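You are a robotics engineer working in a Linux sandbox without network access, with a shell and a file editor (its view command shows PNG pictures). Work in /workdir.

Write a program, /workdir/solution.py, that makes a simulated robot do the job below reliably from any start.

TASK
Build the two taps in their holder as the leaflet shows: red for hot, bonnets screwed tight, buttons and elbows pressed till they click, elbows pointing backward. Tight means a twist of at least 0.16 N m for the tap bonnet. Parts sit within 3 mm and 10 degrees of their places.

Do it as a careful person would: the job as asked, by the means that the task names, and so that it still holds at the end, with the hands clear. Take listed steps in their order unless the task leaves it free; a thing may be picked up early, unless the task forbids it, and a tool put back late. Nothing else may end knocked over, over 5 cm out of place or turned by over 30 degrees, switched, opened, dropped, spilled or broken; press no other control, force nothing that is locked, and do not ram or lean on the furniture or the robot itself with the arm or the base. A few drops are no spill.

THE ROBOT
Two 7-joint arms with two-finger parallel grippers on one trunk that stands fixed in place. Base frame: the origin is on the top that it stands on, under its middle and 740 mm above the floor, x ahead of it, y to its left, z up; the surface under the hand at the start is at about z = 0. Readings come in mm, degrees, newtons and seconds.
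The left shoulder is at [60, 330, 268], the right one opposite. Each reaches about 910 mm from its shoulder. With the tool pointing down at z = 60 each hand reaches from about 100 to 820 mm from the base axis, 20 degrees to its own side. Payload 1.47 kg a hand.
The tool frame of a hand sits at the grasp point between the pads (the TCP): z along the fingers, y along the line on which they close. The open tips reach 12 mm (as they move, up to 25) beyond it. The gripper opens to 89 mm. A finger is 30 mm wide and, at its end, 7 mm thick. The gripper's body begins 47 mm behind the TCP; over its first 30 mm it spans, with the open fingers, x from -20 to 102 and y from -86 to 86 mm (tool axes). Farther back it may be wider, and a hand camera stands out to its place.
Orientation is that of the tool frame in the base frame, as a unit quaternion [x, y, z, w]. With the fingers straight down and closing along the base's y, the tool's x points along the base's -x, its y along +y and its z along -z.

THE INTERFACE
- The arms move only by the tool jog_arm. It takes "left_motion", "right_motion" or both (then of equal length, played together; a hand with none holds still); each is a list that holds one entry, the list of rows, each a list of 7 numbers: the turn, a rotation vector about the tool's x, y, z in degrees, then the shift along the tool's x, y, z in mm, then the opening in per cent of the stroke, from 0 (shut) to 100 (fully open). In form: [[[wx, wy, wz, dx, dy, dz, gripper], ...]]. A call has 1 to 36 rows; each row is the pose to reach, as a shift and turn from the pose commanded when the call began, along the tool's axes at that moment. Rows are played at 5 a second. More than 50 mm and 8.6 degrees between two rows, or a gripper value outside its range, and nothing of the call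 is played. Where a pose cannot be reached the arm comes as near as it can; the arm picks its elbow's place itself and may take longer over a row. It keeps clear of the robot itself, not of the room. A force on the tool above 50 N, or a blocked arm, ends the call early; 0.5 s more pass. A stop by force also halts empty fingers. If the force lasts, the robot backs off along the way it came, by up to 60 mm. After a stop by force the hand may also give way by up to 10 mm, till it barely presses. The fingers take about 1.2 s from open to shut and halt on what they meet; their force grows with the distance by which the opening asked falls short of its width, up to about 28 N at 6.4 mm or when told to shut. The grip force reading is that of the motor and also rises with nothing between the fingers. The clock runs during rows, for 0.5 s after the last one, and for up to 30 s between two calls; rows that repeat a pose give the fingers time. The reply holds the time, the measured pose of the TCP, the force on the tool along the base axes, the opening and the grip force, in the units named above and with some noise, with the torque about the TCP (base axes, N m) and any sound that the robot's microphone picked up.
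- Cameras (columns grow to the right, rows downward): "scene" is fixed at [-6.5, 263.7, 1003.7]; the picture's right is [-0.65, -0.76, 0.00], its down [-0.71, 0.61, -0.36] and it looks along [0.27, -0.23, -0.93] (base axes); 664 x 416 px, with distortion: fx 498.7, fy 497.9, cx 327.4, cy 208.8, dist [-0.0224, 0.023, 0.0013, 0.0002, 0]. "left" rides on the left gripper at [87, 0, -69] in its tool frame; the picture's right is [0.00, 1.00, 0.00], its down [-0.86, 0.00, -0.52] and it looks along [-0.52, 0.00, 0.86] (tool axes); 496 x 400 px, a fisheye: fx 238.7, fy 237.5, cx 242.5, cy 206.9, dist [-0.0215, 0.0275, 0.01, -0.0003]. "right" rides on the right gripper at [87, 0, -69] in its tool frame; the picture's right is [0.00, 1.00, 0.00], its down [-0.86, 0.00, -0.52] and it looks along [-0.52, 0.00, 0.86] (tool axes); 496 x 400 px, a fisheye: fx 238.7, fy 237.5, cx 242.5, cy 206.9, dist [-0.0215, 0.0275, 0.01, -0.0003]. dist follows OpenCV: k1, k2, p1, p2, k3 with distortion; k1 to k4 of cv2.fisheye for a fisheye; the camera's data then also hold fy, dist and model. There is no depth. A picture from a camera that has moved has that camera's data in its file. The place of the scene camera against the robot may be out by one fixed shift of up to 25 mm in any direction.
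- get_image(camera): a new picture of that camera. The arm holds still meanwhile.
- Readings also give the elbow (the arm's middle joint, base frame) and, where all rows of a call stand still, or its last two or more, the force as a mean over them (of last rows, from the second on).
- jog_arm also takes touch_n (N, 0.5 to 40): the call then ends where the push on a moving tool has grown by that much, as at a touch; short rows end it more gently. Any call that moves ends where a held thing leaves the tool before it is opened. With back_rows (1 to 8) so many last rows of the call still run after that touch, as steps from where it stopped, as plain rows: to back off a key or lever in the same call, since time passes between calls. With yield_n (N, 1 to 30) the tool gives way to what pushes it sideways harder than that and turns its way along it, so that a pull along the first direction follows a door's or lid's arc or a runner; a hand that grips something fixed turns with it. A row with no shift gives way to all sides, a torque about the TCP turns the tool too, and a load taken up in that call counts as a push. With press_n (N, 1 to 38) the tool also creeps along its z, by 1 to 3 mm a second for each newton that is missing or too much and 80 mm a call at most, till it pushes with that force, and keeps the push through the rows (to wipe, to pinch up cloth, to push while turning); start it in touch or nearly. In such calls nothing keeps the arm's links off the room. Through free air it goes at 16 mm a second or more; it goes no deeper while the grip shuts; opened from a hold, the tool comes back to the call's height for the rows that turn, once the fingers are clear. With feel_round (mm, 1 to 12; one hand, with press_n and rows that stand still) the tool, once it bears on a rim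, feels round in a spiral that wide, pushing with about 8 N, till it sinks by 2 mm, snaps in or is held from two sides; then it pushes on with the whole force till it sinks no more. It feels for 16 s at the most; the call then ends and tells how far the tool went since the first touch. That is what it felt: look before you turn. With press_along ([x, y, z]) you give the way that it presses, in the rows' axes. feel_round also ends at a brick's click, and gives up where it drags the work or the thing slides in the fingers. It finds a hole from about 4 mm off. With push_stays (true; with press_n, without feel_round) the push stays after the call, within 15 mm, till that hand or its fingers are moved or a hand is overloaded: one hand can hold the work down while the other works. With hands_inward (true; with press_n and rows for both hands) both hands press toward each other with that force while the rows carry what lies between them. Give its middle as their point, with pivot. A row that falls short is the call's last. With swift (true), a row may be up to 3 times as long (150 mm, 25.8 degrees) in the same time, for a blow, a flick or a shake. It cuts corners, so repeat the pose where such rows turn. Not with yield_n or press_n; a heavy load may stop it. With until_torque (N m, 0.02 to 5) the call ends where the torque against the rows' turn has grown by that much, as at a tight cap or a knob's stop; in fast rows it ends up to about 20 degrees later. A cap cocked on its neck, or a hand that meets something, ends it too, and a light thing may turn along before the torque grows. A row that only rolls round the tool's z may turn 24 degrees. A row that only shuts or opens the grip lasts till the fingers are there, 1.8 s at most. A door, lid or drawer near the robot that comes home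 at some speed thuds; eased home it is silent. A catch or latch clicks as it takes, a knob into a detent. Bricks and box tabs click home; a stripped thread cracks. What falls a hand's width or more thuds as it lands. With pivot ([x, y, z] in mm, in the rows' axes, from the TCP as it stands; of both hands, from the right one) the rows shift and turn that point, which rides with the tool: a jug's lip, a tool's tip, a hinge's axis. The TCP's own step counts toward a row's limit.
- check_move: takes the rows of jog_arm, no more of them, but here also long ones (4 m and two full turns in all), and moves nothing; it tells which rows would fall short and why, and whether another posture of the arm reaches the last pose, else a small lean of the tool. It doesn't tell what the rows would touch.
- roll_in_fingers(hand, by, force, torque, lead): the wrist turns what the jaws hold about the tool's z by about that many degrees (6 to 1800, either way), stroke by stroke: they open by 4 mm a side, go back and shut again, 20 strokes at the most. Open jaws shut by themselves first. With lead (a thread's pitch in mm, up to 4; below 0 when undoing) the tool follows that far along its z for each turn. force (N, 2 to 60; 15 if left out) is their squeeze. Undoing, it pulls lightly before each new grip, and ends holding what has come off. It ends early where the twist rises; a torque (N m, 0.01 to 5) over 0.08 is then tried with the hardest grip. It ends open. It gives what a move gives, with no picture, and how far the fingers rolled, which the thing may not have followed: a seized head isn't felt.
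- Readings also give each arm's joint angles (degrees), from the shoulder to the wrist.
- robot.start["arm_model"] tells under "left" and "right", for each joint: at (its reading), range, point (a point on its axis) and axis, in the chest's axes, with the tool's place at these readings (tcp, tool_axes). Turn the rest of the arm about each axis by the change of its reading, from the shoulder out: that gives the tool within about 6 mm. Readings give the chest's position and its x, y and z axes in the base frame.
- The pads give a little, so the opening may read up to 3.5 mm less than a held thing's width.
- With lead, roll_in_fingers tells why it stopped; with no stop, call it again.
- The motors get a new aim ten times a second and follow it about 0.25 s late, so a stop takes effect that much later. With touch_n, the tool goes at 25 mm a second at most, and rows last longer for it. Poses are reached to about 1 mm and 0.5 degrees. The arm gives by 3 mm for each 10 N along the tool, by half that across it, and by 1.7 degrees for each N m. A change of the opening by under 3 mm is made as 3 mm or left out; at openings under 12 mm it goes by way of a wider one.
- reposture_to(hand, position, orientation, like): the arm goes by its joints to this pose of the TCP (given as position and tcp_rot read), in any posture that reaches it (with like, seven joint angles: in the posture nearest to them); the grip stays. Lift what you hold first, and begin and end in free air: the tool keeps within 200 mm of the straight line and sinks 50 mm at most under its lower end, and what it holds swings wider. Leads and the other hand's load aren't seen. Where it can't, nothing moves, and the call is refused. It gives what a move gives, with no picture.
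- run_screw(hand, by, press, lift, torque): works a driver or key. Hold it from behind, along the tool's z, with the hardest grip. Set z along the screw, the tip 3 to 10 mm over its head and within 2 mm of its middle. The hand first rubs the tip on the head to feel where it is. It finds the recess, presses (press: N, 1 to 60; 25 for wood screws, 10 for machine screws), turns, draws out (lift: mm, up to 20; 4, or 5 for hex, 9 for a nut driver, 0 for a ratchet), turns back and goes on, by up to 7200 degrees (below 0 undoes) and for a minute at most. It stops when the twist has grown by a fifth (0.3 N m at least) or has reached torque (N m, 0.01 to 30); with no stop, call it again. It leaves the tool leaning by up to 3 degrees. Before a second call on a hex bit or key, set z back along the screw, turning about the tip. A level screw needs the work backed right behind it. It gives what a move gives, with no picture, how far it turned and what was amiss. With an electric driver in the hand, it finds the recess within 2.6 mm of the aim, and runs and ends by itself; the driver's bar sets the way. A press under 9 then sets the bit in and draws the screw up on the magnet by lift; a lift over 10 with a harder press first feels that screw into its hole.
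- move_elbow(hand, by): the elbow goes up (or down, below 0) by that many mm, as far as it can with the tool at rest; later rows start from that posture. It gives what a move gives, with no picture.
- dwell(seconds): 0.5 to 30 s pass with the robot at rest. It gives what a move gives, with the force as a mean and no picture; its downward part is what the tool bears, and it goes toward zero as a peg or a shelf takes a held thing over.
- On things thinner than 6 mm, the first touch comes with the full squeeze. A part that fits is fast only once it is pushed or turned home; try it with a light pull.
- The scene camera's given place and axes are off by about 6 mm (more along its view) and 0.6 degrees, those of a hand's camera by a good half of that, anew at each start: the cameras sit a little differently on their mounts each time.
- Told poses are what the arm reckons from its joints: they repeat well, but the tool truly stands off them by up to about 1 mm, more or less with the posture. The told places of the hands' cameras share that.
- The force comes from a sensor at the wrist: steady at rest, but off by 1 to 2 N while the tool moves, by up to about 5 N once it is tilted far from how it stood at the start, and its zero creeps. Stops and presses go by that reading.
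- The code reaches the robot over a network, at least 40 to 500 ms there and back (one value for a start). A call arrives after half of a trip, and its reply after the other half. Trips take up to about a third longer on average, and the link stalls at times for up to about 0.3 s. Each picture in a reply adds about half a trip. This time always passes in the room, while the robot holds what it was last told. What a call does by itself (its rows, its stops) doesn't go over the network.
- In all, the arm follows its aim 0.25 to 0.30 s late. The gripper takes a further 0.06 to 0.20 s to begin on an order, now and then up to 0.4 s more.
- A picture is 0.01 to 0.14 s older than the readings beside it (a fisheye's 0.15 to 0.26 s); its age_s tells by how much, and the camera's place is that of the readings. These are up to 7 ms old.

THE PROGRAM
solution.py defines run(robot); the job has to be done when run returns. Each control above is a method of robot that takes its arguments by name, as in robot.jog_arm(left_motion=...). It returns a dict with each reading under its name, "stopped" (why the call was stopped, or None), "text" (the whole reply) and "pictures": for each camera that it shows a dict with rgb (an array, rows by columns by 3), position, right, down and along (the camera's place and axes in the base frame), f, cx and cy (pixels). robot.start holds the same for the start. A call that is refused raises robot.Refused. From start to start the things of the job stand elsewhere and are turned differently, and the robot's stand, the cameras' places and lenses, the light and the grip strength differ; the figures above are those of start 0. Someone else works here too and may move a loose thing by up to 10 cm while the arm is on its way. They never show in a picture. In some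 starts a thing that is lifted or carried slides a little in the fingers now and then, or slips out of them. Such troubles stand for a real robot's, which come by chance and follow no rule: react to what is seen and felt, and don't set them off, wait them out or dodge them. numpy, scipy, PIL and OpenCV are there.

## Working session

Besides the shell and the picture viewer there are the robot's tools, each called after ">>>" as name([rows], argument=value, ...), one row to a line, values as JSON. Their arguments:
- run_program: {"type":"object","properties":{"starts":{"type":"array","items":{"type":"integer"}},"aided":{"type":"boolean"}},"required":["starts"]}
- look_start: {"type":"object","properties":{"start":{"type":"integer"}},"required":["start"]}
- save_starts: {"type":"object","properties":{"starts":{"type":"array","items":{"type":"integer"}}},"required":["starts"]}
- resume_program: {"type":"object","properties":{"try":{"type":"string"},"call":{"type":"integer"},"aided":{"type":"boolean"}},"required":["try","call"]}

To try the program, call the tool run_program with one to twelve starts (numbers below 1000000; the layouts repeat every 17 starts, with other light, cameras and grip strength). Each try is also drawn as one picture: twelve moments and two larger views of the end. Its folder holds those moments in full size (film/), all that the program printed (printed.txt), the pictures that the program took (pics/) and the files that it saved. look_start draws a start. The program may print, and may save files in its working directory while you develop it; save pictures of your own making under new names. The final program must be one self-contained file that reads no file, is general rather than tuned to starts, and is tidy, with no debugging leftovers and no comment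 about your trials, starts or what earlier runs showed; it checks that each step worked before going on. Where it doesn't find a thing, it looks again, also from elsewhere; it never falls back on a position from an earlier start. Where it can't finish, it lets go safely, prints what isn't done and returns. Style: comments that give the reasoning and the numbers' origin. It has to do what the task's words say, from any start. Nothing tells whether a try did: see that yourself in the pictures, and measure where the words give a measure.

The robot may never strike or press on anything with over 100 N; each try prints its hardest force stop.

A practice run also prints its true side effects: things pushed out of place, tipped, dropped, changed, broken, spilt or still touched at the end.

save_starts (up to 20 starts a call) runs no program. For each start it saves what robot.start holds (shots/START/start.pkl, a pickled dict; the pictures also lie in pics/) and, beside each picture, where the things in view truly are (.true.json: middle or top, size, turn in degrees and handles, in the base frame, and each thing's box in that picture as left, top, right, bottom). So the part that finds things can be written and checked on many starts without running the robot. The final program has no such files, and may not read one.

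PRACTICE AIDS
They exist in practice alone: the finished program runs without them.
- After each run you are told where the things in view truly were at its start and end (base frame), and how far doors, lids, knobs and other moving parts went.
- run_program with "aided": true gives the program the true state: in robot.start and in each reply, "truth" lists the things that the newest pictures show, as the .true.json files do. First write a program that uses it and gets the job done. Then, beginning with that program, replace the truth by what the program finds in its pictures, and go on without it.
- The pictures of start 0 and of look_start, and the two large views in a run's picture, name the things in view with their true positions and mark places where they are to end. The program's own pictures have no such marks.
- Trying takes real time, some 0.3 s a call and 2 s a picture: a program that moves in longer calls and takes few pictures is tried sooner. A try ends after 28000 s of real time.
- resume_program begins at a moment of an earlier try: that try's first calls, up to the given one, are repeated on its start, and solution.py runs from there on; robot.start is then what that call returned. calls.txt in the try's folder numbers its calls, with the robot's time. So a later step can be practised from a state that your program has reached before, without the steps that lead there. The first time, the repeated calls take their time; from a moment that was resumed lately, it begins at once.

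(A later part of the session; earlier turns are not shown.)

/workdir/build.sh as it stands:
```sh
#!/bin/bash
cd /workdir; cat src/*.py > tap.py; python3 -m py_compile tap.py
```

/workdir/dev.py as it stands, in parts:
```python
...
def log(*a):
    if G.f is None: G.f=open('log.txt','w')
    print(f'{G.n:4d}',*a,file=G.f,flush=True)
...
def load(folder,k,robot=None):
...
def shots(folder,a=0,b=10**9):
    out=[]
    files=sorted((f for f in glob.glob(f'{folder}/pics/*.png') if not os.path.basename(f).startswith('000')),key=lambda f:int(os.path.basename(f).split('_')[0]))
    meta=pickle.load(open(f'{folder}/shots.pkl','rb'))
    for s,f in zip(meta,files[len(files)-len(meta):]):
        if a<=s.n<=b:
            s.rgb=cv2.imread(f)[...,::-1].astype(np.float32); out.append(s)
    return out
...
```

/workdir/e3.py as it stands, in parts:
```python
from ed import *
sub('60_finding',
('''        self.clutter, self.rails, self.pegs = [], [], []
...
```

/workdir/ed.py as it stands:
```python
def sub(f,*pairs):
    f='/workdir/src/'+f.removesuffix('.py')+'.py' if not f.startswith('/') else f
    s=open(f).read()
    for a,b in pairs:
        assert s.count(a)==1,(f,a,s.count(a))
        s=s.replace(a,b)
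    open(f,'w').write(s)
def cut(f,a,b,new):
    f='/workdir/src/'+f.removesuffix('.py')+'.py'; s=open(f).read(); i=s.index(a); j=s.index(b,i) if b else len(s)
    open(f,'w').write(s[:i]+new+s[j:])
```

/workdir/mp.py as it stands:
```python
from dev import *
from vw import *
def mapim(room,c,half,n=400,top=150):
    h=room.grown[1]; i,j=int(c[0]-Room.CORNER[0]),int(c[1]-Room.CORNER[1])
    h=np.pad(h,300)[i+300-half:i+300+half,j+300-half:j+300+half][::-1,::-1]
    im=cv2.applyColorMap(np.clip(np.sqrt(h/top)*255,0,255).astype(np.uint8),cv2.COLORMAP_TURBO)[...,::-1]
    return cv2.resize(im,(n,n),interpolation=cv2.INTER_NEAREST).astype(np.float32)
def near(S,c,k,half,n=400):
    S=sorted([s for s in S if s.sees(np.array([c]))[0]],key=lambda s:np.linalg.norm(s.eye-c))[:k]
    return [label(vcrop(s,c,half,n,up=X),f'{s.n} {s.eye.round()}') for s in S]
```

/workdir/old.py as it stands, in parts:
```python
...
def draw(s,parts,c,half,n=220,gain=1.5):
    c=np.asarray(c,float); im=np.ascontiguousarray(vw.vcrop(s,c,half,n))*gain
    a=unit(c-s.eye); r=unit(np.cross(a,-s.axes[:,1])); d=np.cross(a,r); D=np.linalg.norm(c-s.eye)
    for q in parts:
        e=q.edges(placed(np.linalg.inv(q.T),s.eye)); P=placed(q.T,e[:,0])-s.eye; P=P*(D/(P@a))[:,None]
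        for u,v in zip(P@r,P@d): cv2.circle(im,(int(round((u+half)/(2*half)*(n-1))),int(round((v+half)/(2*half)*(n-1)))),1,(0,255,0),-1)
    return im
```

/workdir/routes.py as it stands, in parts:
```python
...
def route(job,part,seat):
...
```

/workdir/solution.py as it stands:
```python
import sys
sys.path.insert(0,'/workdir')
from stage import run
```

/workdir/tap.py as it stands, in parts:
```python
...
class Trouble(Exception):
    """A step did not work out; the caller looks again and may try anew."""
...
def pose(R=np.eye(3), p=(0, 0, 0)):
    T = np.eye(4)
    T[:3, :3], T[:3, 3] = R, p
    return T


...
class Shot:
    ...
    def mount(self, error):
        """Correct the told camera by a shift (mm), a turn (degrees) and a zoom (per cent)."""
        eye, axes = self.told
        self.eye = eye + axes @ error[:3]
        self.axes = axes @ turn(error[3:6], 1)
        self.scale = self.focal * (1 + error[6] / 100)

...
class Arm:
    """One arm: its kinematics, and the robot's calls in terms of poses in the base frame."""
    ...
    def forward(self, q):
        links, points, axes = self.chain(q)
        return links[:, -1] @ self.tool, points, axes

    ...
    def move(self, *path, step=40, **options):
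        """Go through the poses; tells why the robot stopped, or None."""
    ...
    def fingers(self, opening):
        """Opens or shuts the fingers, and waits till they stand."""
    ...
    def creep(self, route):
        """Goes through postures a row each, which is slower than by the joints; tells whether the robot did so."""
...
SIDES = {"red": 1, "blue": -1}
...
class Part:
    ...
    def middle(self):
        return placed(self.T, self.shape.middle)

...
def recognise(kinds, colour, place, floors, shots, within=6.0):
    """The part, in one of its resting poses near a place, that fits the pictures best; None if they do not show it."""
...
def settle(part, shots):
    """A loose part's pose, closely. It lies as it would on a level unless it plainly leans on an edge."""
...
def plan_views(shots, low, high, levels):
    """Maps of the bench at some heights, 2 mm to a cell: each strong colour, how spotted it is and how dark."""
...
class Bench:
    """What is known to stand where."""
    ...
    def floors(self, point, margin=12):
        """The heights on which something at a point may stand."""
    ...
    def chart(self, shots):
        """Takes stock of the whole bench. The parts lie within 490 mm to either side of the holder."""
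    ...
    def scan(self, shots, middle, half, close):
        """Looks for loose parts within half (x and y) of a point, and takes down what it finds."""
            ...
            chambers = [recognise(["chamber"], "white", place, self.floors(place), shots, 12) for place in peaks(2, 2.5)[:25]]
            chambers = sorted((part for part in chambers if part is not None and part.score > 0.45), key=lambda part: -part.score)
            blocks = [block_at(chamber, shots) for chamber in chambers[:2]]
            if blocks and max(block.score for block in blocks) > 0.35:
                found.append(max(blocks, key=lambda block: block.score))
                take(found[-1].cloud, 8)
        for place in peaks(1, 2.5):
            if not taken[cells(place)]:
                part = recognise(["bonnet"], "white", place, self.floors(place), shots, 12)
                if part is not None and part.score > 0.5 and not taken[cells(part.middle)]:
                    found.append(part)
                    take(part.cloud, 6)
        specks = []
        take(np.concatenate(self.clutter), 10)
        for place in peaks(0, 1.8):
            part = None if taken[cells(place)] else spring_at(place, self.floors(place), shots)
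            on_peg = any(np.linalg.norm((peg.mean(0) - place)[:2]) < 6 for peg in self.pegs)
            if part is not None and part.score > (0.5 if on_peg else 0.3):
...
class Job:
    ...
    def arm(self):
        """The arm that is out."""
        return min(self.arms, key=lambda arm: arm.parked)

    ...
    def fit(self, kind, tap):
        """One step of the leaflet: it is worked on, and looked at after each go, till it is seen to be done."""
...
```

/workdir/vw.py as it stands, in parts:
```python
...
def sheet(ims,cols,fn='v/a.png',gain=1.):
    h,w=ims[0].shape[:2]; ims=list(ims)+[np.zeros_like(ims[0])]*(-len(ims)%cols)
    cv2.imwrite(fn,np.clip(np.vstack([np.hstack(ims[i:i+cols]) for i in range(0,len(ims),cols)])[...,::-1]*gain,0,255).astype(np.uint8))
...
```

>>> run_program(starts=[318,337,331,339,333,310], aided=true)

```text
start 318: the program ran to its end; ended at 513 s after 262 calls; force stops 0; side effects: none; picture: runs/043_start318/film.png
truly, at the start (base frame, mm): tap block middle [324.0, -265.0, 28.0], turned -71.0 degrees; valve seal middle [362.0, 226.0, 12.0], turned -66.0 degrees; red plunger middle [164.0, 186.0, 23.0], turned -175.0 degrees; spring middle [372.0, 377.0, 7.0], turned -176.0 degrees; brass washer middle [325.0, 235.0, 16.0], turned -90.0 degrees; valve seal middle [183.0, 368.0, 6.0], turned 149.0 degrees; blue plunger middle [238.0, 363.0, 23.0], turned -78.0 degrees; spring middle [374.0, -125.0, 7.0], turned 74.0 degrees; brass washer middle [325.0, 175.0, 16.0], turned -90.0 degrees; tap bonnet middle [361.0, 41.0, 12.0], turned 127.0 degrees; red push button middle [126.0, 25.0, 7.0], turned -54.0 degrees; red hose elbow middle [330.0, -50.0, 11.0], turned 42.0 degrees; tap bonnet middle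 [454.0, -405.0, 12.0], turned -129.0 degrees; blue push button middle [34.0, 134.0, 7.0], turned 129.0 degrees; blue hose elbow middle [411.0, -84.0, 8.0], turned -159.0 degrees; tap leaflet middle [566.0, -62.0, 133.0], turned -85.0 degrees
truly, at the end (base frame, mm): tap block middle [270.0, -20.0, 38.0], turned -90.0 degrees; valve seal middle [362.0, 226.0, 12.0], turned -66.0 degrees; red plunger middle [164.0, 186.0, 23.0], turned -175.0 degrees; spring middle [372.0, 377.0, 7.0], turned -176.0 degrees; brass washer middle [325.0, 235.0, 16.0], turned -90.0 degrees; blue plunger middle [238.0, 363.0, 23.0], turned -78.0 degrees; spring middle [374.0, -125.0, 7.0], turned 74.0 degrees; brass washer middle [325.0, 175.0, 16.0], turned -90.0 degrees; tap bonnet middle [361.0, 41.0, 12.0], turned 127.0 degrees; red push button middle [126.0, 25.0, 7.0], turned -54.0 degrees; red hose elbow middle [330.0, -50.0, 11.0], turned 42.0 degrees; tap bonnet middle [454.0, -405.0, 12.0], turned -129.0 degrees; blue push button middle [34.0, 134.0, 7.0], turned 129.0 degrees; blue hose elbow middle [-95.0, -533.0, 9.0], turned -112.0 degrees; filter housing middle [313.0, 442.0, 58.0], turned -90.0 degrees; filter housing middle [218.0, 442.0, 58.0], turned -90.0 degrees
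staging elbow it slipped out of the fingers
staging button it slipped out of the fingers

start 337: the program ran to its end; ended at 539 s after 327 calls; force stops 0; side effects: tap bonnet1 is still touched; picture: runs/043_start337/film.png
truly, at the start (base frame, mm): tap block middle [194.0, -370.0, 28.0], turned 90.0 degrees; valve seal middle [235.0, -72.0, 6.0], turned -75.0 degrees; red plunger middle [468.0, -110.0, 23.0], turned 138.0 degrees; spring middle [336.0, 256.0, 13.0], turned 108.0 degrees; brass washer middle [375.0, 185.0, 16.0], turned -90.0 degrees; valve seal middle [215.0, -163.0, 6.0], turned 100.0 degrees; blue plunger middle [273.0, 320.0, 23.0], turned -42.0 degrees; spring middle [299.0, -228.0, 7.0], turned 58.0 degrees; brass washer middle [375.0, 125.0, 16.0], turned -90.0 degrees; tap bonnet middle [173.0, -249.0, 12.0], turned 28.0 degrees; red push button middle [337.0, 75.0, 7.0], turned 111.0 degrees; red hose elbow middle [378.0, -463.0, 8.0], turned 160.0 degrees; tap bonnet middle [154.0, -51.0, 12.0], turned 131.0 degrees; blue push button middle [162.0, 107.0, 7.0], turned -42.0 degrees; blue hose elbow middle [389.0, -133.0, 8.0], turned 175.0 degrees; parts board middle [348.0, 185.0, 7.0], turned -90.0 degrees
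truly, at the end (base frame, mm): tap block middle [320.0, -70.0, 38.0], turned -90.0 degrees; valve seal middle [235.0, -72.0, 6.0], turned -75.0 degrees; red plunger middle [468.0, -110.0, 23.0], turned 138.0 degrees; spring middle [336.0, 256.0, 13.0], turned 108.0 degrees; brass washer middle [375.0, 185.0, 16.0], turned -90.0 degrees; valve seal middle [215.0, -163.0, 6.0], turned 100.0 degrees; blue plunger middle [273.0, 320.0, 23.0], turned -42.0 degrees; spring middle [299.0, -228.0, 7.0], turned 58.0 degrees; brass washer middle [375.0, 125.0, 16.0], turned -90.0 degrees; tap bonnet middle [173.0, -249.0, 12.0], turned 28.0 degrees; red push button middle [337.0, 75.0, 7.0], turned 111.0 degrees; red hose elbow middle [378.0, -463.0, 8.0], turned 160.0 degrees; tap bonnet middle [-21.0, -160.0, 12.0], turned -141.0 degrees; blue push button middle [162.0, 107.0, 7.0], turned -42.0 degrees; blue hose elbow middle [389.0, -133.0, 8.0], turned 175.0 degrees; white cartridge middle [258.0, 482.0, 35.0], turned -90.0 degrees
CRASH  tap)
    ~~~~~~~~~~^^^^^^^^^^^
  File "/workdir/tap.py", line 2060, in bring
    entry = placed(arm.holder, self.stems[tap]) if kind in ("spring", "washer", "bonnet") else target[:3, 3]
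                               ~~~~~~~~~~^^^^^
KeyError: 'red'

start 331: the program ran to its end; ended at 762 s after 540 calls; force stops 0; side effects: none; picture: runs/043_start331/film.png
truly, at the start (base frame, mm): tap block middle [342.0, -110.0, 28.0], turned -165.0 degrees; valve seal middle [430.0, 26.0, 6.0], turned -160.0 degrees; red plunger middle [405.0, 428.0, 23.0], turned -152.0 degrees; spring middle [317.0, 207.0, 13.0], turned 58.0 degrees; brass washer middle [366.0, 278.0, 16.0], turned -92.0 degrees; valve seal middle [437.0, 291.0, 12.0], turned -66.0 degrees; blue plunger middle [197.0, 160.0, 23.0], turned 70.0 degrees; spring middle [337.0, 340.0, 13.0], turned -135.0 degrees; brass washer middle [365.0, 218.0, 16.0], turned -92.0 degrees; tap bonnet middle [249.0, -256.0, 12.0], turned 121.0 degrees; red push button middle [467.0, 95.0, 7.0], turned -20.0 degrees; red hose elbow middle [506.0, -258.0, 8.0], turned 70.0 degrees; tap bonnet middle [428.0, -238.0, 12.0], turned -103.0 degrees; blue push button middle [295.0, 388.0, 7.0], turned -90.0 degrees; blue hose elbow middle [338.0, -267.0, 8.0], turned -79.0 degrees; tap leaflet middle [613.0, 27.0, 133.0], turned -87.0 degrees
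truly, at the end (base frame, mm): tap block middle [321.0, 30.0, 38.0], turned -90.0 degrees; red plunger middle [405.0, 428.0, 23.0], turned -152.0 degrees; spring middle [317.0, 207.0, 13.0], turned 58.0 degrees; brass washer middle [366.0, 278.0, 16.0], turned -92.0 degrees; blue plunger middle [197.0, 160.0, 23.0], turned 70.0 degrees; spring middle [337.0, 340.0, 13.0], turned -135.0 degrees; tap bonnet middle [249.0, -256.0, 12.0], turned 121.0 degrees; red hose elbow middle [506.0, -258.0, 8.0], turned 70.0 degrees; tap bonnet middle [400.0, -150.0, 18.0], turned -160.0 degrees; blue push button middle [295.0, 388.0, 7.0], turned -90.0 degrees; blue hose elbow middle [338.0, -267.0, 8.0], turned -79.0 degrees
recovered button
CRASH  for _,_,g,T in ch])
                                 ~^~~~~~~~~~~~~~~~~~~~~~~~~~~~~~~~~~~~~~~~~~~~
ValueError: matmul: Input operand 1 has a mismatch in its core dimension 0, with gufunc signature (n?,k),(k,m?)->(n?,m?) (size 0 is different from 4)

start 339: the program ran to its end; ended at 672 s after 366 calls; force stops 0; side effects: none; picture: runs/043_start339/film.png
truly, at the start (base frame, mm): tap block middle [284.0, -207.0, 28.0], turned -1.0 degrees; valve seal middle [225.0, 333.0, 6.0], turned 171.0 degrees; red plunger middle [160.0, 28.0, 23.0], turned 118.0 degrees; spring middle [443.0, 331.0, 7.0], turned 0.0 degrees; brass washer middle [375.0, 185.0, 16.0], turned -90.0 degrees; valve seal middle [175.0, -73.0, 6.0], turned -90.0 degrees; blue plunger middle [184.0, -32.0, 23.0], turned -109.0 degrees; spring middle [153.0, 228.0, 7.0], turned -130.0 degrees; brass washer middle [375.0, 125.0, 16.0], turned -90.0 degrees; tap bonnet middle [447.0, -226.0, 12.0], turned -137.0 degrees; red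 push button middle [462.0, 70.0, 7.0], turned -148.0 degrees; red hose elbow middle [230.0, -299.0, 8.0], turned 25.0 degrees; tap bonnet middle [423.0, -118.0, 12.0], turned 66.0 degrees; blue push button middle [514.0, 327.0, 7.0], turned -45.0 degrees; blue hose elbow middle [386.0, -314.0, 8.0], turned 179.0 degrees; parts board middle [348.0, 185.0, 7.0], turned -90.0 degrees
truly, at the end (base frame, mm): tap block middle [321.0, -70.0, 38.0], turned -90.0 degrees; valve seal middle [225.0, 333.0, 6.0], turned 171.0 degrees; red plunger middle [160.0, 28.0, 23.0], turned 118.0 degrees; spring middle [443.0, 331.0, 7.0], turned 0.0 degrees; brass washer middle [375.0, 185.0, 16.0], turned -90.0 degrees; valve seal middle [175.0, -73.0, 6.0], turned -90.0 degrees; blue plunger middle [184.0, -32.0, 23.0], turned -109.0 degrees; spring middle [153.0, 228.0, 7.0], turned -130.0 degrees; brass washer middle [375.0, 125.0, 16.0], turned -90.0 degrees; tap bonnet middle [447.0, -226.0, 12.0], turned -137.0 degrees; red push button middle [462.0, 70.0, 7.0], turned -148.0 degrees; red hose elbow middle [277.0, -383.0, 14.0], turned 134.0 degrees; tap bonnet middle [423.0, -118.0, 12.0], turned 66.0 degrees; blue push button middle [514.0, 327.0, 7.0], turned -45.0 degrees; blue hose elbow middle [386.0, -314.0, 8.0], turned 179.0 degrees; white cartridge middle [258.0, 482.0, 35.0], turned -90.0 degrees
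staging plunger cannot stage
recovered elbow

start 333: the program ran to its end; ended at 720 s after 465 calls; force stops 0; side effects: tap washer0 is still touched; picture: runs/043_start333/film.png
truly, at the start (base frame, mm): tap block middle [274.0, -363.0, 28.0], turned -36.0 degrees; valve seal middle [224.0, 245.0, 12.0], turned -134.0 degrees; red plunger middle [485.0, 144.0, 23.0], turned -95.0 degrees; spring middle [120.0, 100.0, 7.0], turned -64.0 degrees; brass washer middle [325.0, 285.0, 16.0], turned -90.0 degrees; valve seal middle [177.0, 372.0, 9.0], turned -88.0 degrees; blue plunger middle [592.0, 217.0, 23.0], turned -61.0 degrees; spring middle [343.0, 99.0, 7.0], turned 87.0 degrees; brass washer middle [325.0, 225.0, 16.0], turned -90.0 degrees; tap bonnet middle [169.0, 68.0, 12.0], turned -58.0 degrees; red push button middle [92.0, 425.0, 7.0], turned -30.0 degrees; red hose elbow middle [316.0, -130.0, 8.0], turned -67.0 degrees; tap bonnet middle [113.0, -19.0, 12.0], turned 26.0 degrees; blue push button middle [29.0, 85.0, 7.0], turned -25.0 degrees; blue hose elbow middle [233.0, -198.0, 8.0], turned -157.0 degrees; parts board middle [298.0, 285.0, 7.0], turned -90.0 degrees
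truly, at the end (base frame, mm): tap block middle [270.0, 30.0, 38.0], turned -90.0 degrees; valve seal middle [224.0, 245.0, 12.0], turned -134.0 degrees; red plunger middle [485.0, 144.0, 23.0], turned -95.0 degrees; spring middle [120.0, 100.0, 7.0], turned -64.0 degrees; brass washer middle [-64.0, 130.0, 3.0], turned 136.0 degrees; blue plunger middle [592.0, 217.0, 23.0], turned -61.0 degrees; brass washer middle [325.0, 225.0, 16.0], turned -90.0 degrees; tap bonnet middle [169.0, 68.0, 12.0], turned -58.0 degrees; red hose elbow middle [316.0, -130.0, 8.0], turned -67.0 degrees; tap bonnet middle [113.0, -19.0, 12.0], turned 26.0 degrees; blue push button middle [29.0, 85.0, 7.0], turned -25.0 degrees; blue hose elbow middle [233.0, -198.0, 8.0], turned -157.0 degrees; parts board middle [298.0, 285.0, 7.0], turned -90.0 degrees
CRASH  tap)
    ~~~~~~~~~~^^^^^^^^^^^
  File "/workdir/tap.py", line 2060, in bring
    entry = placed(arm.holder, self.stems[tap]) if kind in ("spring", "washer", "bonnet") else target[:3, 3]
                               ~~~~~~~~~~^^^^^
KeyError: 'red'

start 310: the program ran to its end; ended at 649 s after 434 calls; force stops 0; side effects: tap spring1 is still touched; picture: runs/043_start310/film.png
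truly, at the start (base frame, mm): tap block middle [195.0, -229.0, 28.0], turned 56.0 degrees; valve seal middle [62.0, 430.0, 6.0], turned -59.0 degrees; red plunger middle [570.0, 296.0, 23.0], turned 97.0 degrees; spring middle [491.0, 295.0, 7.0], turned 32.0 degrees; brass washer middle [310.0, 324.0, 16.0], turned -84.0 degrees; valve seal middle [131.0, 92.0, 6.0], turned -120.0 degrees; blue plunger middle [403.0, 170.0, 23.0], turned -147.0 degrees; spring middle [287.0, 457.0, 7.0], turned 65.0 degrees; brass washer middle [317.0, 265.0, 16.0], turned -84.0 degrees; tap bonnet middle [76.0, 65.0, 12.0], turned 64.0 degrees; red push button middle [73.0, 190.0, 7.0], turned -140.0 degrees; red hose elbow middle [389.0, 35.0, 8.0], turned -121.0 degrees; tap bonnet middle [283.0, -23.0, 12.0], turned -29.0 degrees; blue push button middle [226.0, 268.0, 13.0], turned 29.0 degrees; blue hose elbow middle [120.0, -14.0, 8.0], turned -164.0 degrees; tap leaflet middle [558.0, 28.0, 133.0], turned -93.0 degrees
truly, at the end (base frame, mm): tap block middle [270.0, 80.0, 38.0], turned -90.0 degrees; valve seal middle [62.0, 430.0, 6.0], turned -59.0 degrees; red plunger middle [570.0, 296.0, 23.0], turned 97.0 degrees; spring middle [491.0, 295.0, 7.0], turned 32.0 degrees; brass washer middle [310.0, 324.0, 16.0], turned -84.0 degrees; valve seal middle [131.0, 92.0, 6.0], turned -120.0 degrees; blue plunger middle [403.0, 170.0, 23.0], turned -147.0 degrees; spring middle [-50.0, 471.0, 7.0], turned -117.0 degrees; brass washer middle [317.0, 265.0, 16.0], turned -84.0 degrees; tap bonnet middle [76.0, 65.0, 12.0], turned 64.0 degrees; red push button middle [73.0, 190.0, 7.0], turned -140.0 degrees; red hose elbow middle [389.0, 35.0, 8.0], turned -121.0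 degrees; tap bonnet middle [283.0, -23.0, 12.0], turned -29.0 degrees; blue push button middle [226.0, 268.0, 13.0], turned 29.0 degrees; blue hose elbow middle [120.0, -14.0, 8.0], turned -164.0 degrees; filter housing middle [218.0, 542.0, 58.0], turned -90.0 degrees
CRASH  tap)
    ~~~~~~~~~~^^^^^^^^^^^
  File "/workdir/tap.py", line 2060, in bring
    entry = placed(arm.holder, self.stems[tap]) if kind in ("spring", "washer", "bonnet") else target[:3, 3]
                               ~~~~~~~~~~^^^^^
KeyError: 'red'
```

```bash
cd /workdir && for s in 318 337 331 339 333 310; do echo "--- $s"; awk '/look block/{f=1;next} f' runs/043_start$s/log.txt | grep -v "^  \|^Trace\|repost failed\|let go\|====\|^$" | cut -c1-140 | head -24; done
```

```text
--- 318
 232  inspect left elbow [416.1 -82.8  10.1] score 0.77 moved [ 0.4  0.6 -0.2] true-est [-0.6 -0.6 -0.6] tilt 90/90
 260    * jog_arm stopped in row 5 (right hand): the held thing left the tool; the comma  [0.0, -0.4, 0.4]
 260 TROUBLE in move it slipped out of the fingers
 261    * reposture_to stopped (right hand): the held thing left the tool; the commanded pose  [0.1, 0.1, 0.5]
 261 TROUBLE in reposture it slipped out of the fingers
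 262 END t513 cpu107
--- 337
 237  inspect right bonnet [154.4 -50.5  11.7] score 0.91 moved [-0.9 -0.1 -0.9] true-est [ 0.5 -0.3  0.9] tilt 0/0
 266 STAGED bonnet [ -20. -160.    0.] 1.0
 283  inspect right bonnet [153.5 -50.7  10.7] GONE
 303  search [153.5 -50.7  10.7] [('washer', array([375., 124.,  15.])), ('washer', array([375., 184.,  15.])), ('elbow', array([ 383., -465
 319  inspect right bonnet [ -21.3 -159.5   11.7] score 0.91 moved [ 0.5  0.  -0.9] true-est [0.8 0.4 0.9] tilt 0/0
 327  picked right lean -30 w 4.4 width 35.0 grip at [ 5.2  0.  21.1]
 327 TROUBLE in fit Traceback (most recent call last):
KeyError: 'red'
 327 Traceback (most recent call last):
KeyError: 'red'
 327 END t539 cpu83
--- 331
 231  inspect left button [466.9  96.2   7. ] score 0.82 moved [-0.3  0.  -0.2] true-est [ 0.4 -1.2  0.2] tilt 0/0
 260 STAGED button [-25. 170.   0.] 1.0
 280  inspect left button [466.6  96.2   6.8] GONE
 300  search [466.6  96.2   6.8] [('plunger', array([403., 429.,  13.])), ('elbow', array([ 505., -263.,   10.])), ('plunger', array([196., 
 415  search None [('spring', array([312., 128.,   5.])), ('seal', array([429.,  27.,   6.])), ('seal', array([436., 293.,  12.])), ('washer
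 436  search [-29.9 165.1   0. ] [('spring', array([312., 128.,   5.])), ('seal', array([429.,  27.,   6.])), ('seal', array([436., 293.,  1
 451  inspect left button [-25.3 171.3   7. ] score 0.86 moved [-0.4 -0.4  0.4] true-est [-0.2 -0.9 -0.4] tilt 0/0
 459  picked left lean -30 w 3.9 width 23.9 grip at [12.   0.  21.4]
 459 RECOVERED button from [-25.8 170.9   7.4] true-est [-0.2  0.1 -0.4] tilt 0/0
 466  put down [-25.8 170.9   0.4]
 486  inspect right bonnet [ 427.7 -237.9   11.7] score 0.78 moved [ 0.2 -0.2 -0.9] true-est [0.1 0.2 0.9] tilt 0/0
 505 STAGED bonnet [ 396.2 -138.1   20.1] 0.0
 523  inspect right bonnet [ 400.  -149.1   20.1] GONE
 540  inspect left bonnet [ 248.9 -255.9   11.7] score 0.88 moved [ 0.2  1.  -0.3] true-est [-0.1 -1.1  0.3] tilt 0/0
 540 Traceback (most recent call last):
ValueError: matmul: Input operand 1 has a mismatch in its core dimension 0, with gufunc signature (n?,k),(k,m?)->(n?,m?) (size 0 is differen
 540 END t762 cpu152
--- 339
 236  inspect right plunger [184.5 -32.4  12.7] score 0.74 moved [ 0.   0.2 -1. ] true-est [-0.5  0.1  1. ] tilt 0/0
 251  inspect right elbow [ 224.9 -302.6   10.1] score 0.75 moved [ 0.4  1.6 -0.9] true-est [-0.1  0.4  0.1] tilt 90/90
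 275 STAGED elbow [ 342.4 -471.9   27.2] -1.0
 292  inspect right elbow [ 340.  -470.3   13.1] score 0.66 moved [-0.3 -1.1 -0.5] true-est [-0.3 -0.3  0.8] tilt 180/180
 300  picked right lean -30 w 4.6 width 20.7 grip at [-0.2  0.  20.5]
 317  put down [ 267.1 -398.1   26.6]
 333  inspect right elbow [ 260.  -410.3   23.7] GONE
 348  inspect right elbow [ 280.7 -379.8   14.1] score 0.57 moved [ 0.5  0.6 -0. ] true-est [-0.7 -0.1  0.5] tilt 0/0
 356  picked right lean 0 w 4.8 width 20.3 grip at [ 0.   0.  21.6]
 356 RECOVERED elbow from [ 281.3 -379.2   14.1] true-est [-0.7 -0.1  0.5] tilt 0/0
 363  put down [ 283.2 -377.1   -0. ]
 366 END t672 cpu179
--- 333
 239  inspect left washer [325.4 284.2  15.5] score 0.78 moved [ 0.2  0.  -0.1] true-est [-0.6  0.7  0.6] tilt 0/0
 262 STAGED washer [-65. 130.   0.] 1.0
 282  inspect left washer [325.6 284.3  15.4] GONE
 300  search [325.6 284.3  15.4] [('button', array([ 92., 425.,   7.])), ('elbow', array([ 315., -125.,   10.])), ('button', array([30., 84.
 422  search None [('seal', array([178., 371.,   9.])), ('seal', array([224., 244.,  12.])), ('washer', array([325., 224.,  15.])), ('button
 443  search [-29.9 165.1   0. ] [('seal', array([178., 371.,   9.])), ('seal', array([224., 244.,  12.])), ('washer', array([325., 224.,  1
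 457  inspect left washer [-63.2 129.5   2.5] score 0.76 moved [-0.5  0.1 -0.1] true-est [-0.3  0.4  0.6] tilt 0/0
 465  picked left lean 0 w 4.3 width 17.2 grip at [ 0.1  0.  24. ]
 465 TROUBLE in fit Traceback (most recent call last):
KeyError: 'red'
 465 Traceback (most recent call last):
KeyError: 'red'
 465 END t720 cpu97
--- 310
 236  inspect left spring [285.6 455.9   6.5] score 0.45 moved [0.1 1.5 0. ] true-est [ 1.3 -0.4  0.5] tilt 0/0
 262 STAGED spring [-50.  470.   -0.5] 1.0
 280  inspect left spring [285.7 457.4   6.5] GONE
 299  search [285.7 457.4   6.5] [('seal', array([ 61., 430.,   6.])), ('seal', array([131.,  92.,   6.])), ('button', array([ 72., 189.,   
 406  search None [('seal', array([ 61., 430.,   6.])), ('seal', array([131.,  91.,   6.])), ('washer', array([310., 324.,  15.])), ('washer
 415 REFUSED reposture_to it found no way there; nothing moved
 417 REFUSED reposture_to it found no way there; nothing moved
 419 REFUSED reposture_to it found no way there; nothing moved
 419 TROUBLE in travel the left arm finds no way to [-32. 480. 123.]
 426  inspect left spring [-49.6 473.9   7. ] score 0.51 moved [-1.6 -2.5 -0.5] true-est [ 1.2 -0.4  0.5] tilt 0/0
 434  picked left lean -30 w 3.8 width 12.4 grip at [13.3  0.  22.3]
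 434 TROUBLE in fit Traceback (most recent call last):
KeyError: 'red'
 434 Traceback (most recent call last):
KeyError: 'red'
 434 END t649 cpu87
```

```bash
cd /workdir; grep -n -A14 "bonnet\"" src/40_parts.py | head -60; cat > t331.py <<'EOF'
from diag import *
S=shots('runs/043_start331',506,523); c=np.array([400.,-150,18])
print(len(S))
grid,maps=plan_views(S,c[:2]-90,c[:2]+90,(7,20,56))
sp=maps['spots'][1]; top=(sp==ndimage.maximum_filter(sp,7))&(sp>1.5); print([(p[:2].round(),v.round(1)) for p,v in zip(grid[top],sp[top])])
p=recognise(['bonnet'],'white',c*(1,1,0),[0.],S,12); print(p.middle,p.T[2,2],p.score)
q=settle(p,S); print(q.middle,q.T[2,2],q.score)
from old import draw
ims=near(S,c,4,45,300)+[draw(s,[p],c,45) for s in S]
ims=[cv2.resize(np.float32(i),(300,300)) for i in ims]
sheet(ims,4,gain=1.2)
EOF
python3 t331.py
```

```text
95:    "bonnet": Shape([rod(17.3, 0, 23.3)], [UPRIGHT, LYING, UPSIDE_DOWN], [((0, 0, 24), 3.5, 1), ((0, 0, 0), 12.5, -1)]),
96-    "button": Shape([rod(12, 0, 14)], [UPRIGHT, LYING]),
97-    # An elbow's nozzle points along its x; it lies on its socket and the nozzle's end, either way round.
98-    "elbow": Shape([rod(10.5, 0, 13), rod(9, 13, 27), (20 * Z, 20 * Z + 26.5 * X, 4.5)],
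99-                   [LYING @ turn(Z, 76), LYING @ turn(Z, -76), UPRIGHT, UPSIDE_DOWN]),
100-    # The block has two chambers joined by a web, and behind each a post on a leg, joined to it by a pipe.
101-    "block": Shape([part for y in TAPS for part in (rod(14.3, 18, 44, 0, y), rod(12.5, 44, 56, 0, y),
102-                                                    rod(9, 24, 39, POST, y), rod(5.5, 39, 50, POST, y))],
103-                   [UPRIGHT], [((0, y, 56), 9.65, 1) for y in TAPS],
104-                   bulk=[box((-4, -SPACING, 22), (4, SPACING, 42), 1)] + [
105-                       cloud for y in TAPS for cloud in (tube(9, 0, 18, 2, (0, y)), tube(4, 0, 24, 2, (POST, y)),
106-                                                         box((0, y - 5, 27), (POST, y + 5, 38), 1))]),
107-    "chamber": Shape([rod(14.3, 18, 44), rod(12.5, 44, 56)], [UPRIGHT], [((0, 0, 56), 9.65, 1)], bulk=[tube(9, 0, 18, 2)]),
108-}
4
[(array([310., -70.]), np.float32(3.9)), (array([ 338., -240.]), np.float32(2.2)), (array([ 382., -146.]), np.float32(2.9)), (array([ 388., -164.]), np.float32(3.1)), (array([ 410., -136.]), np.float32(2.6)), (array([ 418., -154.]), np.float32(2.7)), (array([ 488., -240.]), np.float32(2.4))]
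[ 400.  -150.    17.3] 2.2204460492503136e-16 0.6529648112154555
[ 399.8 -150.    17.9] -1.2457857407373697e-08 0.6862170087976539
```

View /workdir/v/a.png

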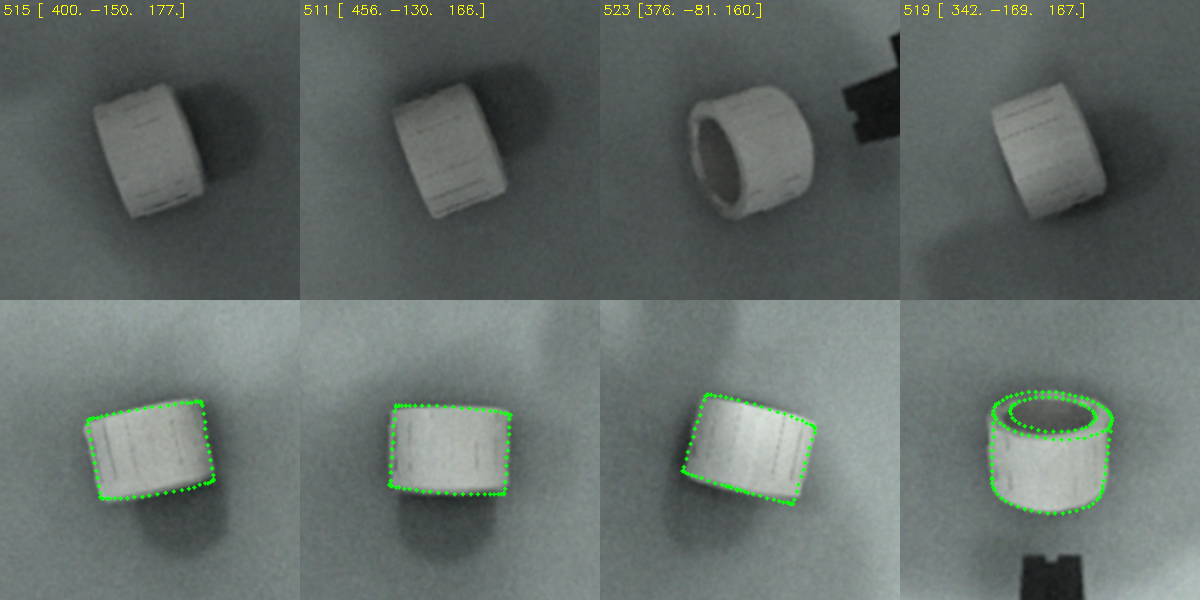

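```bash
cd /workdir && cat > e4.py <<'EOF'
from ed import *
sub('60_finding',
('''                part = recognise(["bonnet"], "white", place, self.floors(place), shots, 12)
''','''                # A lying bonnet makes spots only at its corners, 21 mm from its middle.
                part = recognise(["bonnet"], "white", place, self.floors(place), shots, 21)
'''))
EOF
python3 e4.py && ./build.sh && cat > chk.py <<'EOF'
from dev import *
for run in sorted(glob.glob('runs/040_start*')+glob.glob('runs/037_start*'))[int(sys.argv[1])::2]:
    n,job=load(run,0); old=job.bench; S=shots(run,0,n)
    for s in S: A=job.arms[s.side=='right']; s.mount(A.mount); s.cast=A.cast
    S=[s for s in S if abs(s.tool[2,3]-210)<3 and s.tool[2,2]<-.999]
    b=Bench(job.arms); b.holder=old.holder; t=time.time(); b.chart(S)
    o=[p for p in old.loose if p.kind=='bonnet']; new=[p for p in b.loose if p.kind=='bonnet']
    print(run[-3:],len(o),len(new),[(round(min(np.linalg.norm(p.middle-q.middle) for q in o),1),round(float(p.score),2),round(p.T[2,2])) for p in new],len(old.loose),len(b.loose),f'{time.time()-t:.0f}s',flush=True)
EOF
export OMP_NUM_THREADS=1; (timeout 550 python3 chk.py 0 > v/m1.txt 2>&1 &) ; timeout 550 python3 chk.py 1 > v/m2.txt 2>&1; sleep 25; cat v/m1.txt v/m2.txt | sed 's/np.float64//g' | cut -c1-120
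python3 - <<'EOF'
from diag import *
n,job=load('runs/043_start331',0); b=job.bench; S=shots('runs/043_start331',506,523); b.loose=[]
b.scan(S,np.array([400.,-149,20]),np.full(2,90),True); print([(p.kind,p.middle,round(p.score,2)) for p in b.loose])
EOF
```

```text
204 2 2 [((0.8), 0.78, 1), ((0.8), 0.73, 1)] 15 15 26s
206 2 2 [((0.8), 0.75, 1), ((0.8), 0.75, 1)] 14 14 27s
208 2 2 [((0.8), 0.87, 1), ((0.8), 0.74, 1)] 14 14 36s
210 2 2 [((0.8), 0.77, 1), ((0.8), 0.77, 1)] 13 13 25s
212 2 2 [((0.8), 0.73, 1), ((0.8), 0.73, 1)] 15 15 24s
214 2 2 [((0.8), 0.76, 1), ((0.8), 0.73, 1)] 14 14 29s
318 2 2 [((0.8), 0.83, 1), ((0.8), 0.79, 1)] 16 16 25s
329 2 2 [((0.8), 0.8, 1), ((0.8), 0.78, 1)] 13 13 34s
332 2 2 [((0.8), 0.79, 1), ((0.8), 0.73, 1)] 13 13 24s
334 2 2 [((0.8), 0.8, 1), ((0.8), 0.73, 1)] 14 14 20s
336 2 2 [((0.8), 0.74, 1), ((0.8), 0.77, 1)] 15 15 19s
338 2 2 [((0.8), 0.76, 1), ((0.8), 0.76, 1)] 13 13 17s
205 2 2 [((0.8), 0.75, 1), ((0.8), 0.8, 1)] 14 14 25s
207 2 2 [((0.8), 0.79, 1), ((0.8), 0.74, 1)] 15 15 24s
209 2 2 [((0.8), 0.78, 1), ((0.8), 0.77, 1)] 15 15 26s
211 2 2 [((0.8), 0.75, 1), ((0.8), 0.7, 1)] 14 14 31s
213 2 2 [((0.8), 0.79, 1), ((0.8), 0.68, 1)] 14 14 26s
215 2 2 [((0.8), 0.78, 1), ((0.8), 0.76, 1)] 14 14 26s
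323 2 2 [((0.8), 0.81, 1), ((0.8), 0.77, 1)] 15 15 29s
331 2 2 [((0.8), 0.77, 1), ((0.8), 0.74, 1)] 15 15 30s
333 2 2 [((0.8), 0.78, 1), ((0.8), 0.72, 1)] 14 14 32s
335 2 2 [((0.8), 0.81, 1), ((0.8), 0.83, 1)] 15 15 25s
337 2 2 [((0.8), 0.73, 1), ((0.8), 0.66, 1)] 14 14 17s
339 2 2 [((0.8), 0.71, 1), ((0.8), 0.77, 1)] 13 13 17s
[('bonnet', array([ 399.4, -148.8,   17.3]), np.float64(0.73))]
```

```bash
cd /workdir && cat > drops.py <<'EOF'
"""Test only: the real job, but the fingers are opened in mid-carry for one part of each kind."""
import dev
from dev import *
def run(robot):
    rng=np.random.default_rng(int(abs(robot.start['left_position'][0]*1000+robot.start['pictures']['left']['rgb'].sum()))%2**31)
    todo={(k,rng.choice(list(SIDES))) for k in ('seal','plunger','spring','washer','bonnet','button','elbow')}|({('block','white')} if rng.random()<.34 else set())
    now=[None]; fit,creep=Job.fit,Arm.creep
    def fit2(job,kind,tp): now[0]=(kind,tp); return fit(job,kind,tp)
    def creep2(arm,route):
        if now[0] not in todo or len(route)<8: return creep(arm,route)
        todo.discard(now[0]); k=int(rng.integers(2,len(route)-4))
        if not creep(arm,route[:k]): return False
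        arm.opening=arm.width+12; log('DROP',now[0],arm.pose[:3,3]); arm.move(*arm.forward(route[k:k+4])[0],step=25); arm.fingers(0)
        raise Trouble('dropped')
    Job.fit,Arm.creep=fit2,creep2
    import builtins; p=builtins.print
    tap.print=lambda *a,**k: None if 'dropped' in a[0] else p(*a,**k)
    dev.run(robot)
EOF
printf "import sys\nsys.path.insert(0,'/workdir')\nfrom drops import run\n" > solution.py; python3 -c "import solution"; cp -r src src_bak8
```

```text
(no output)
```

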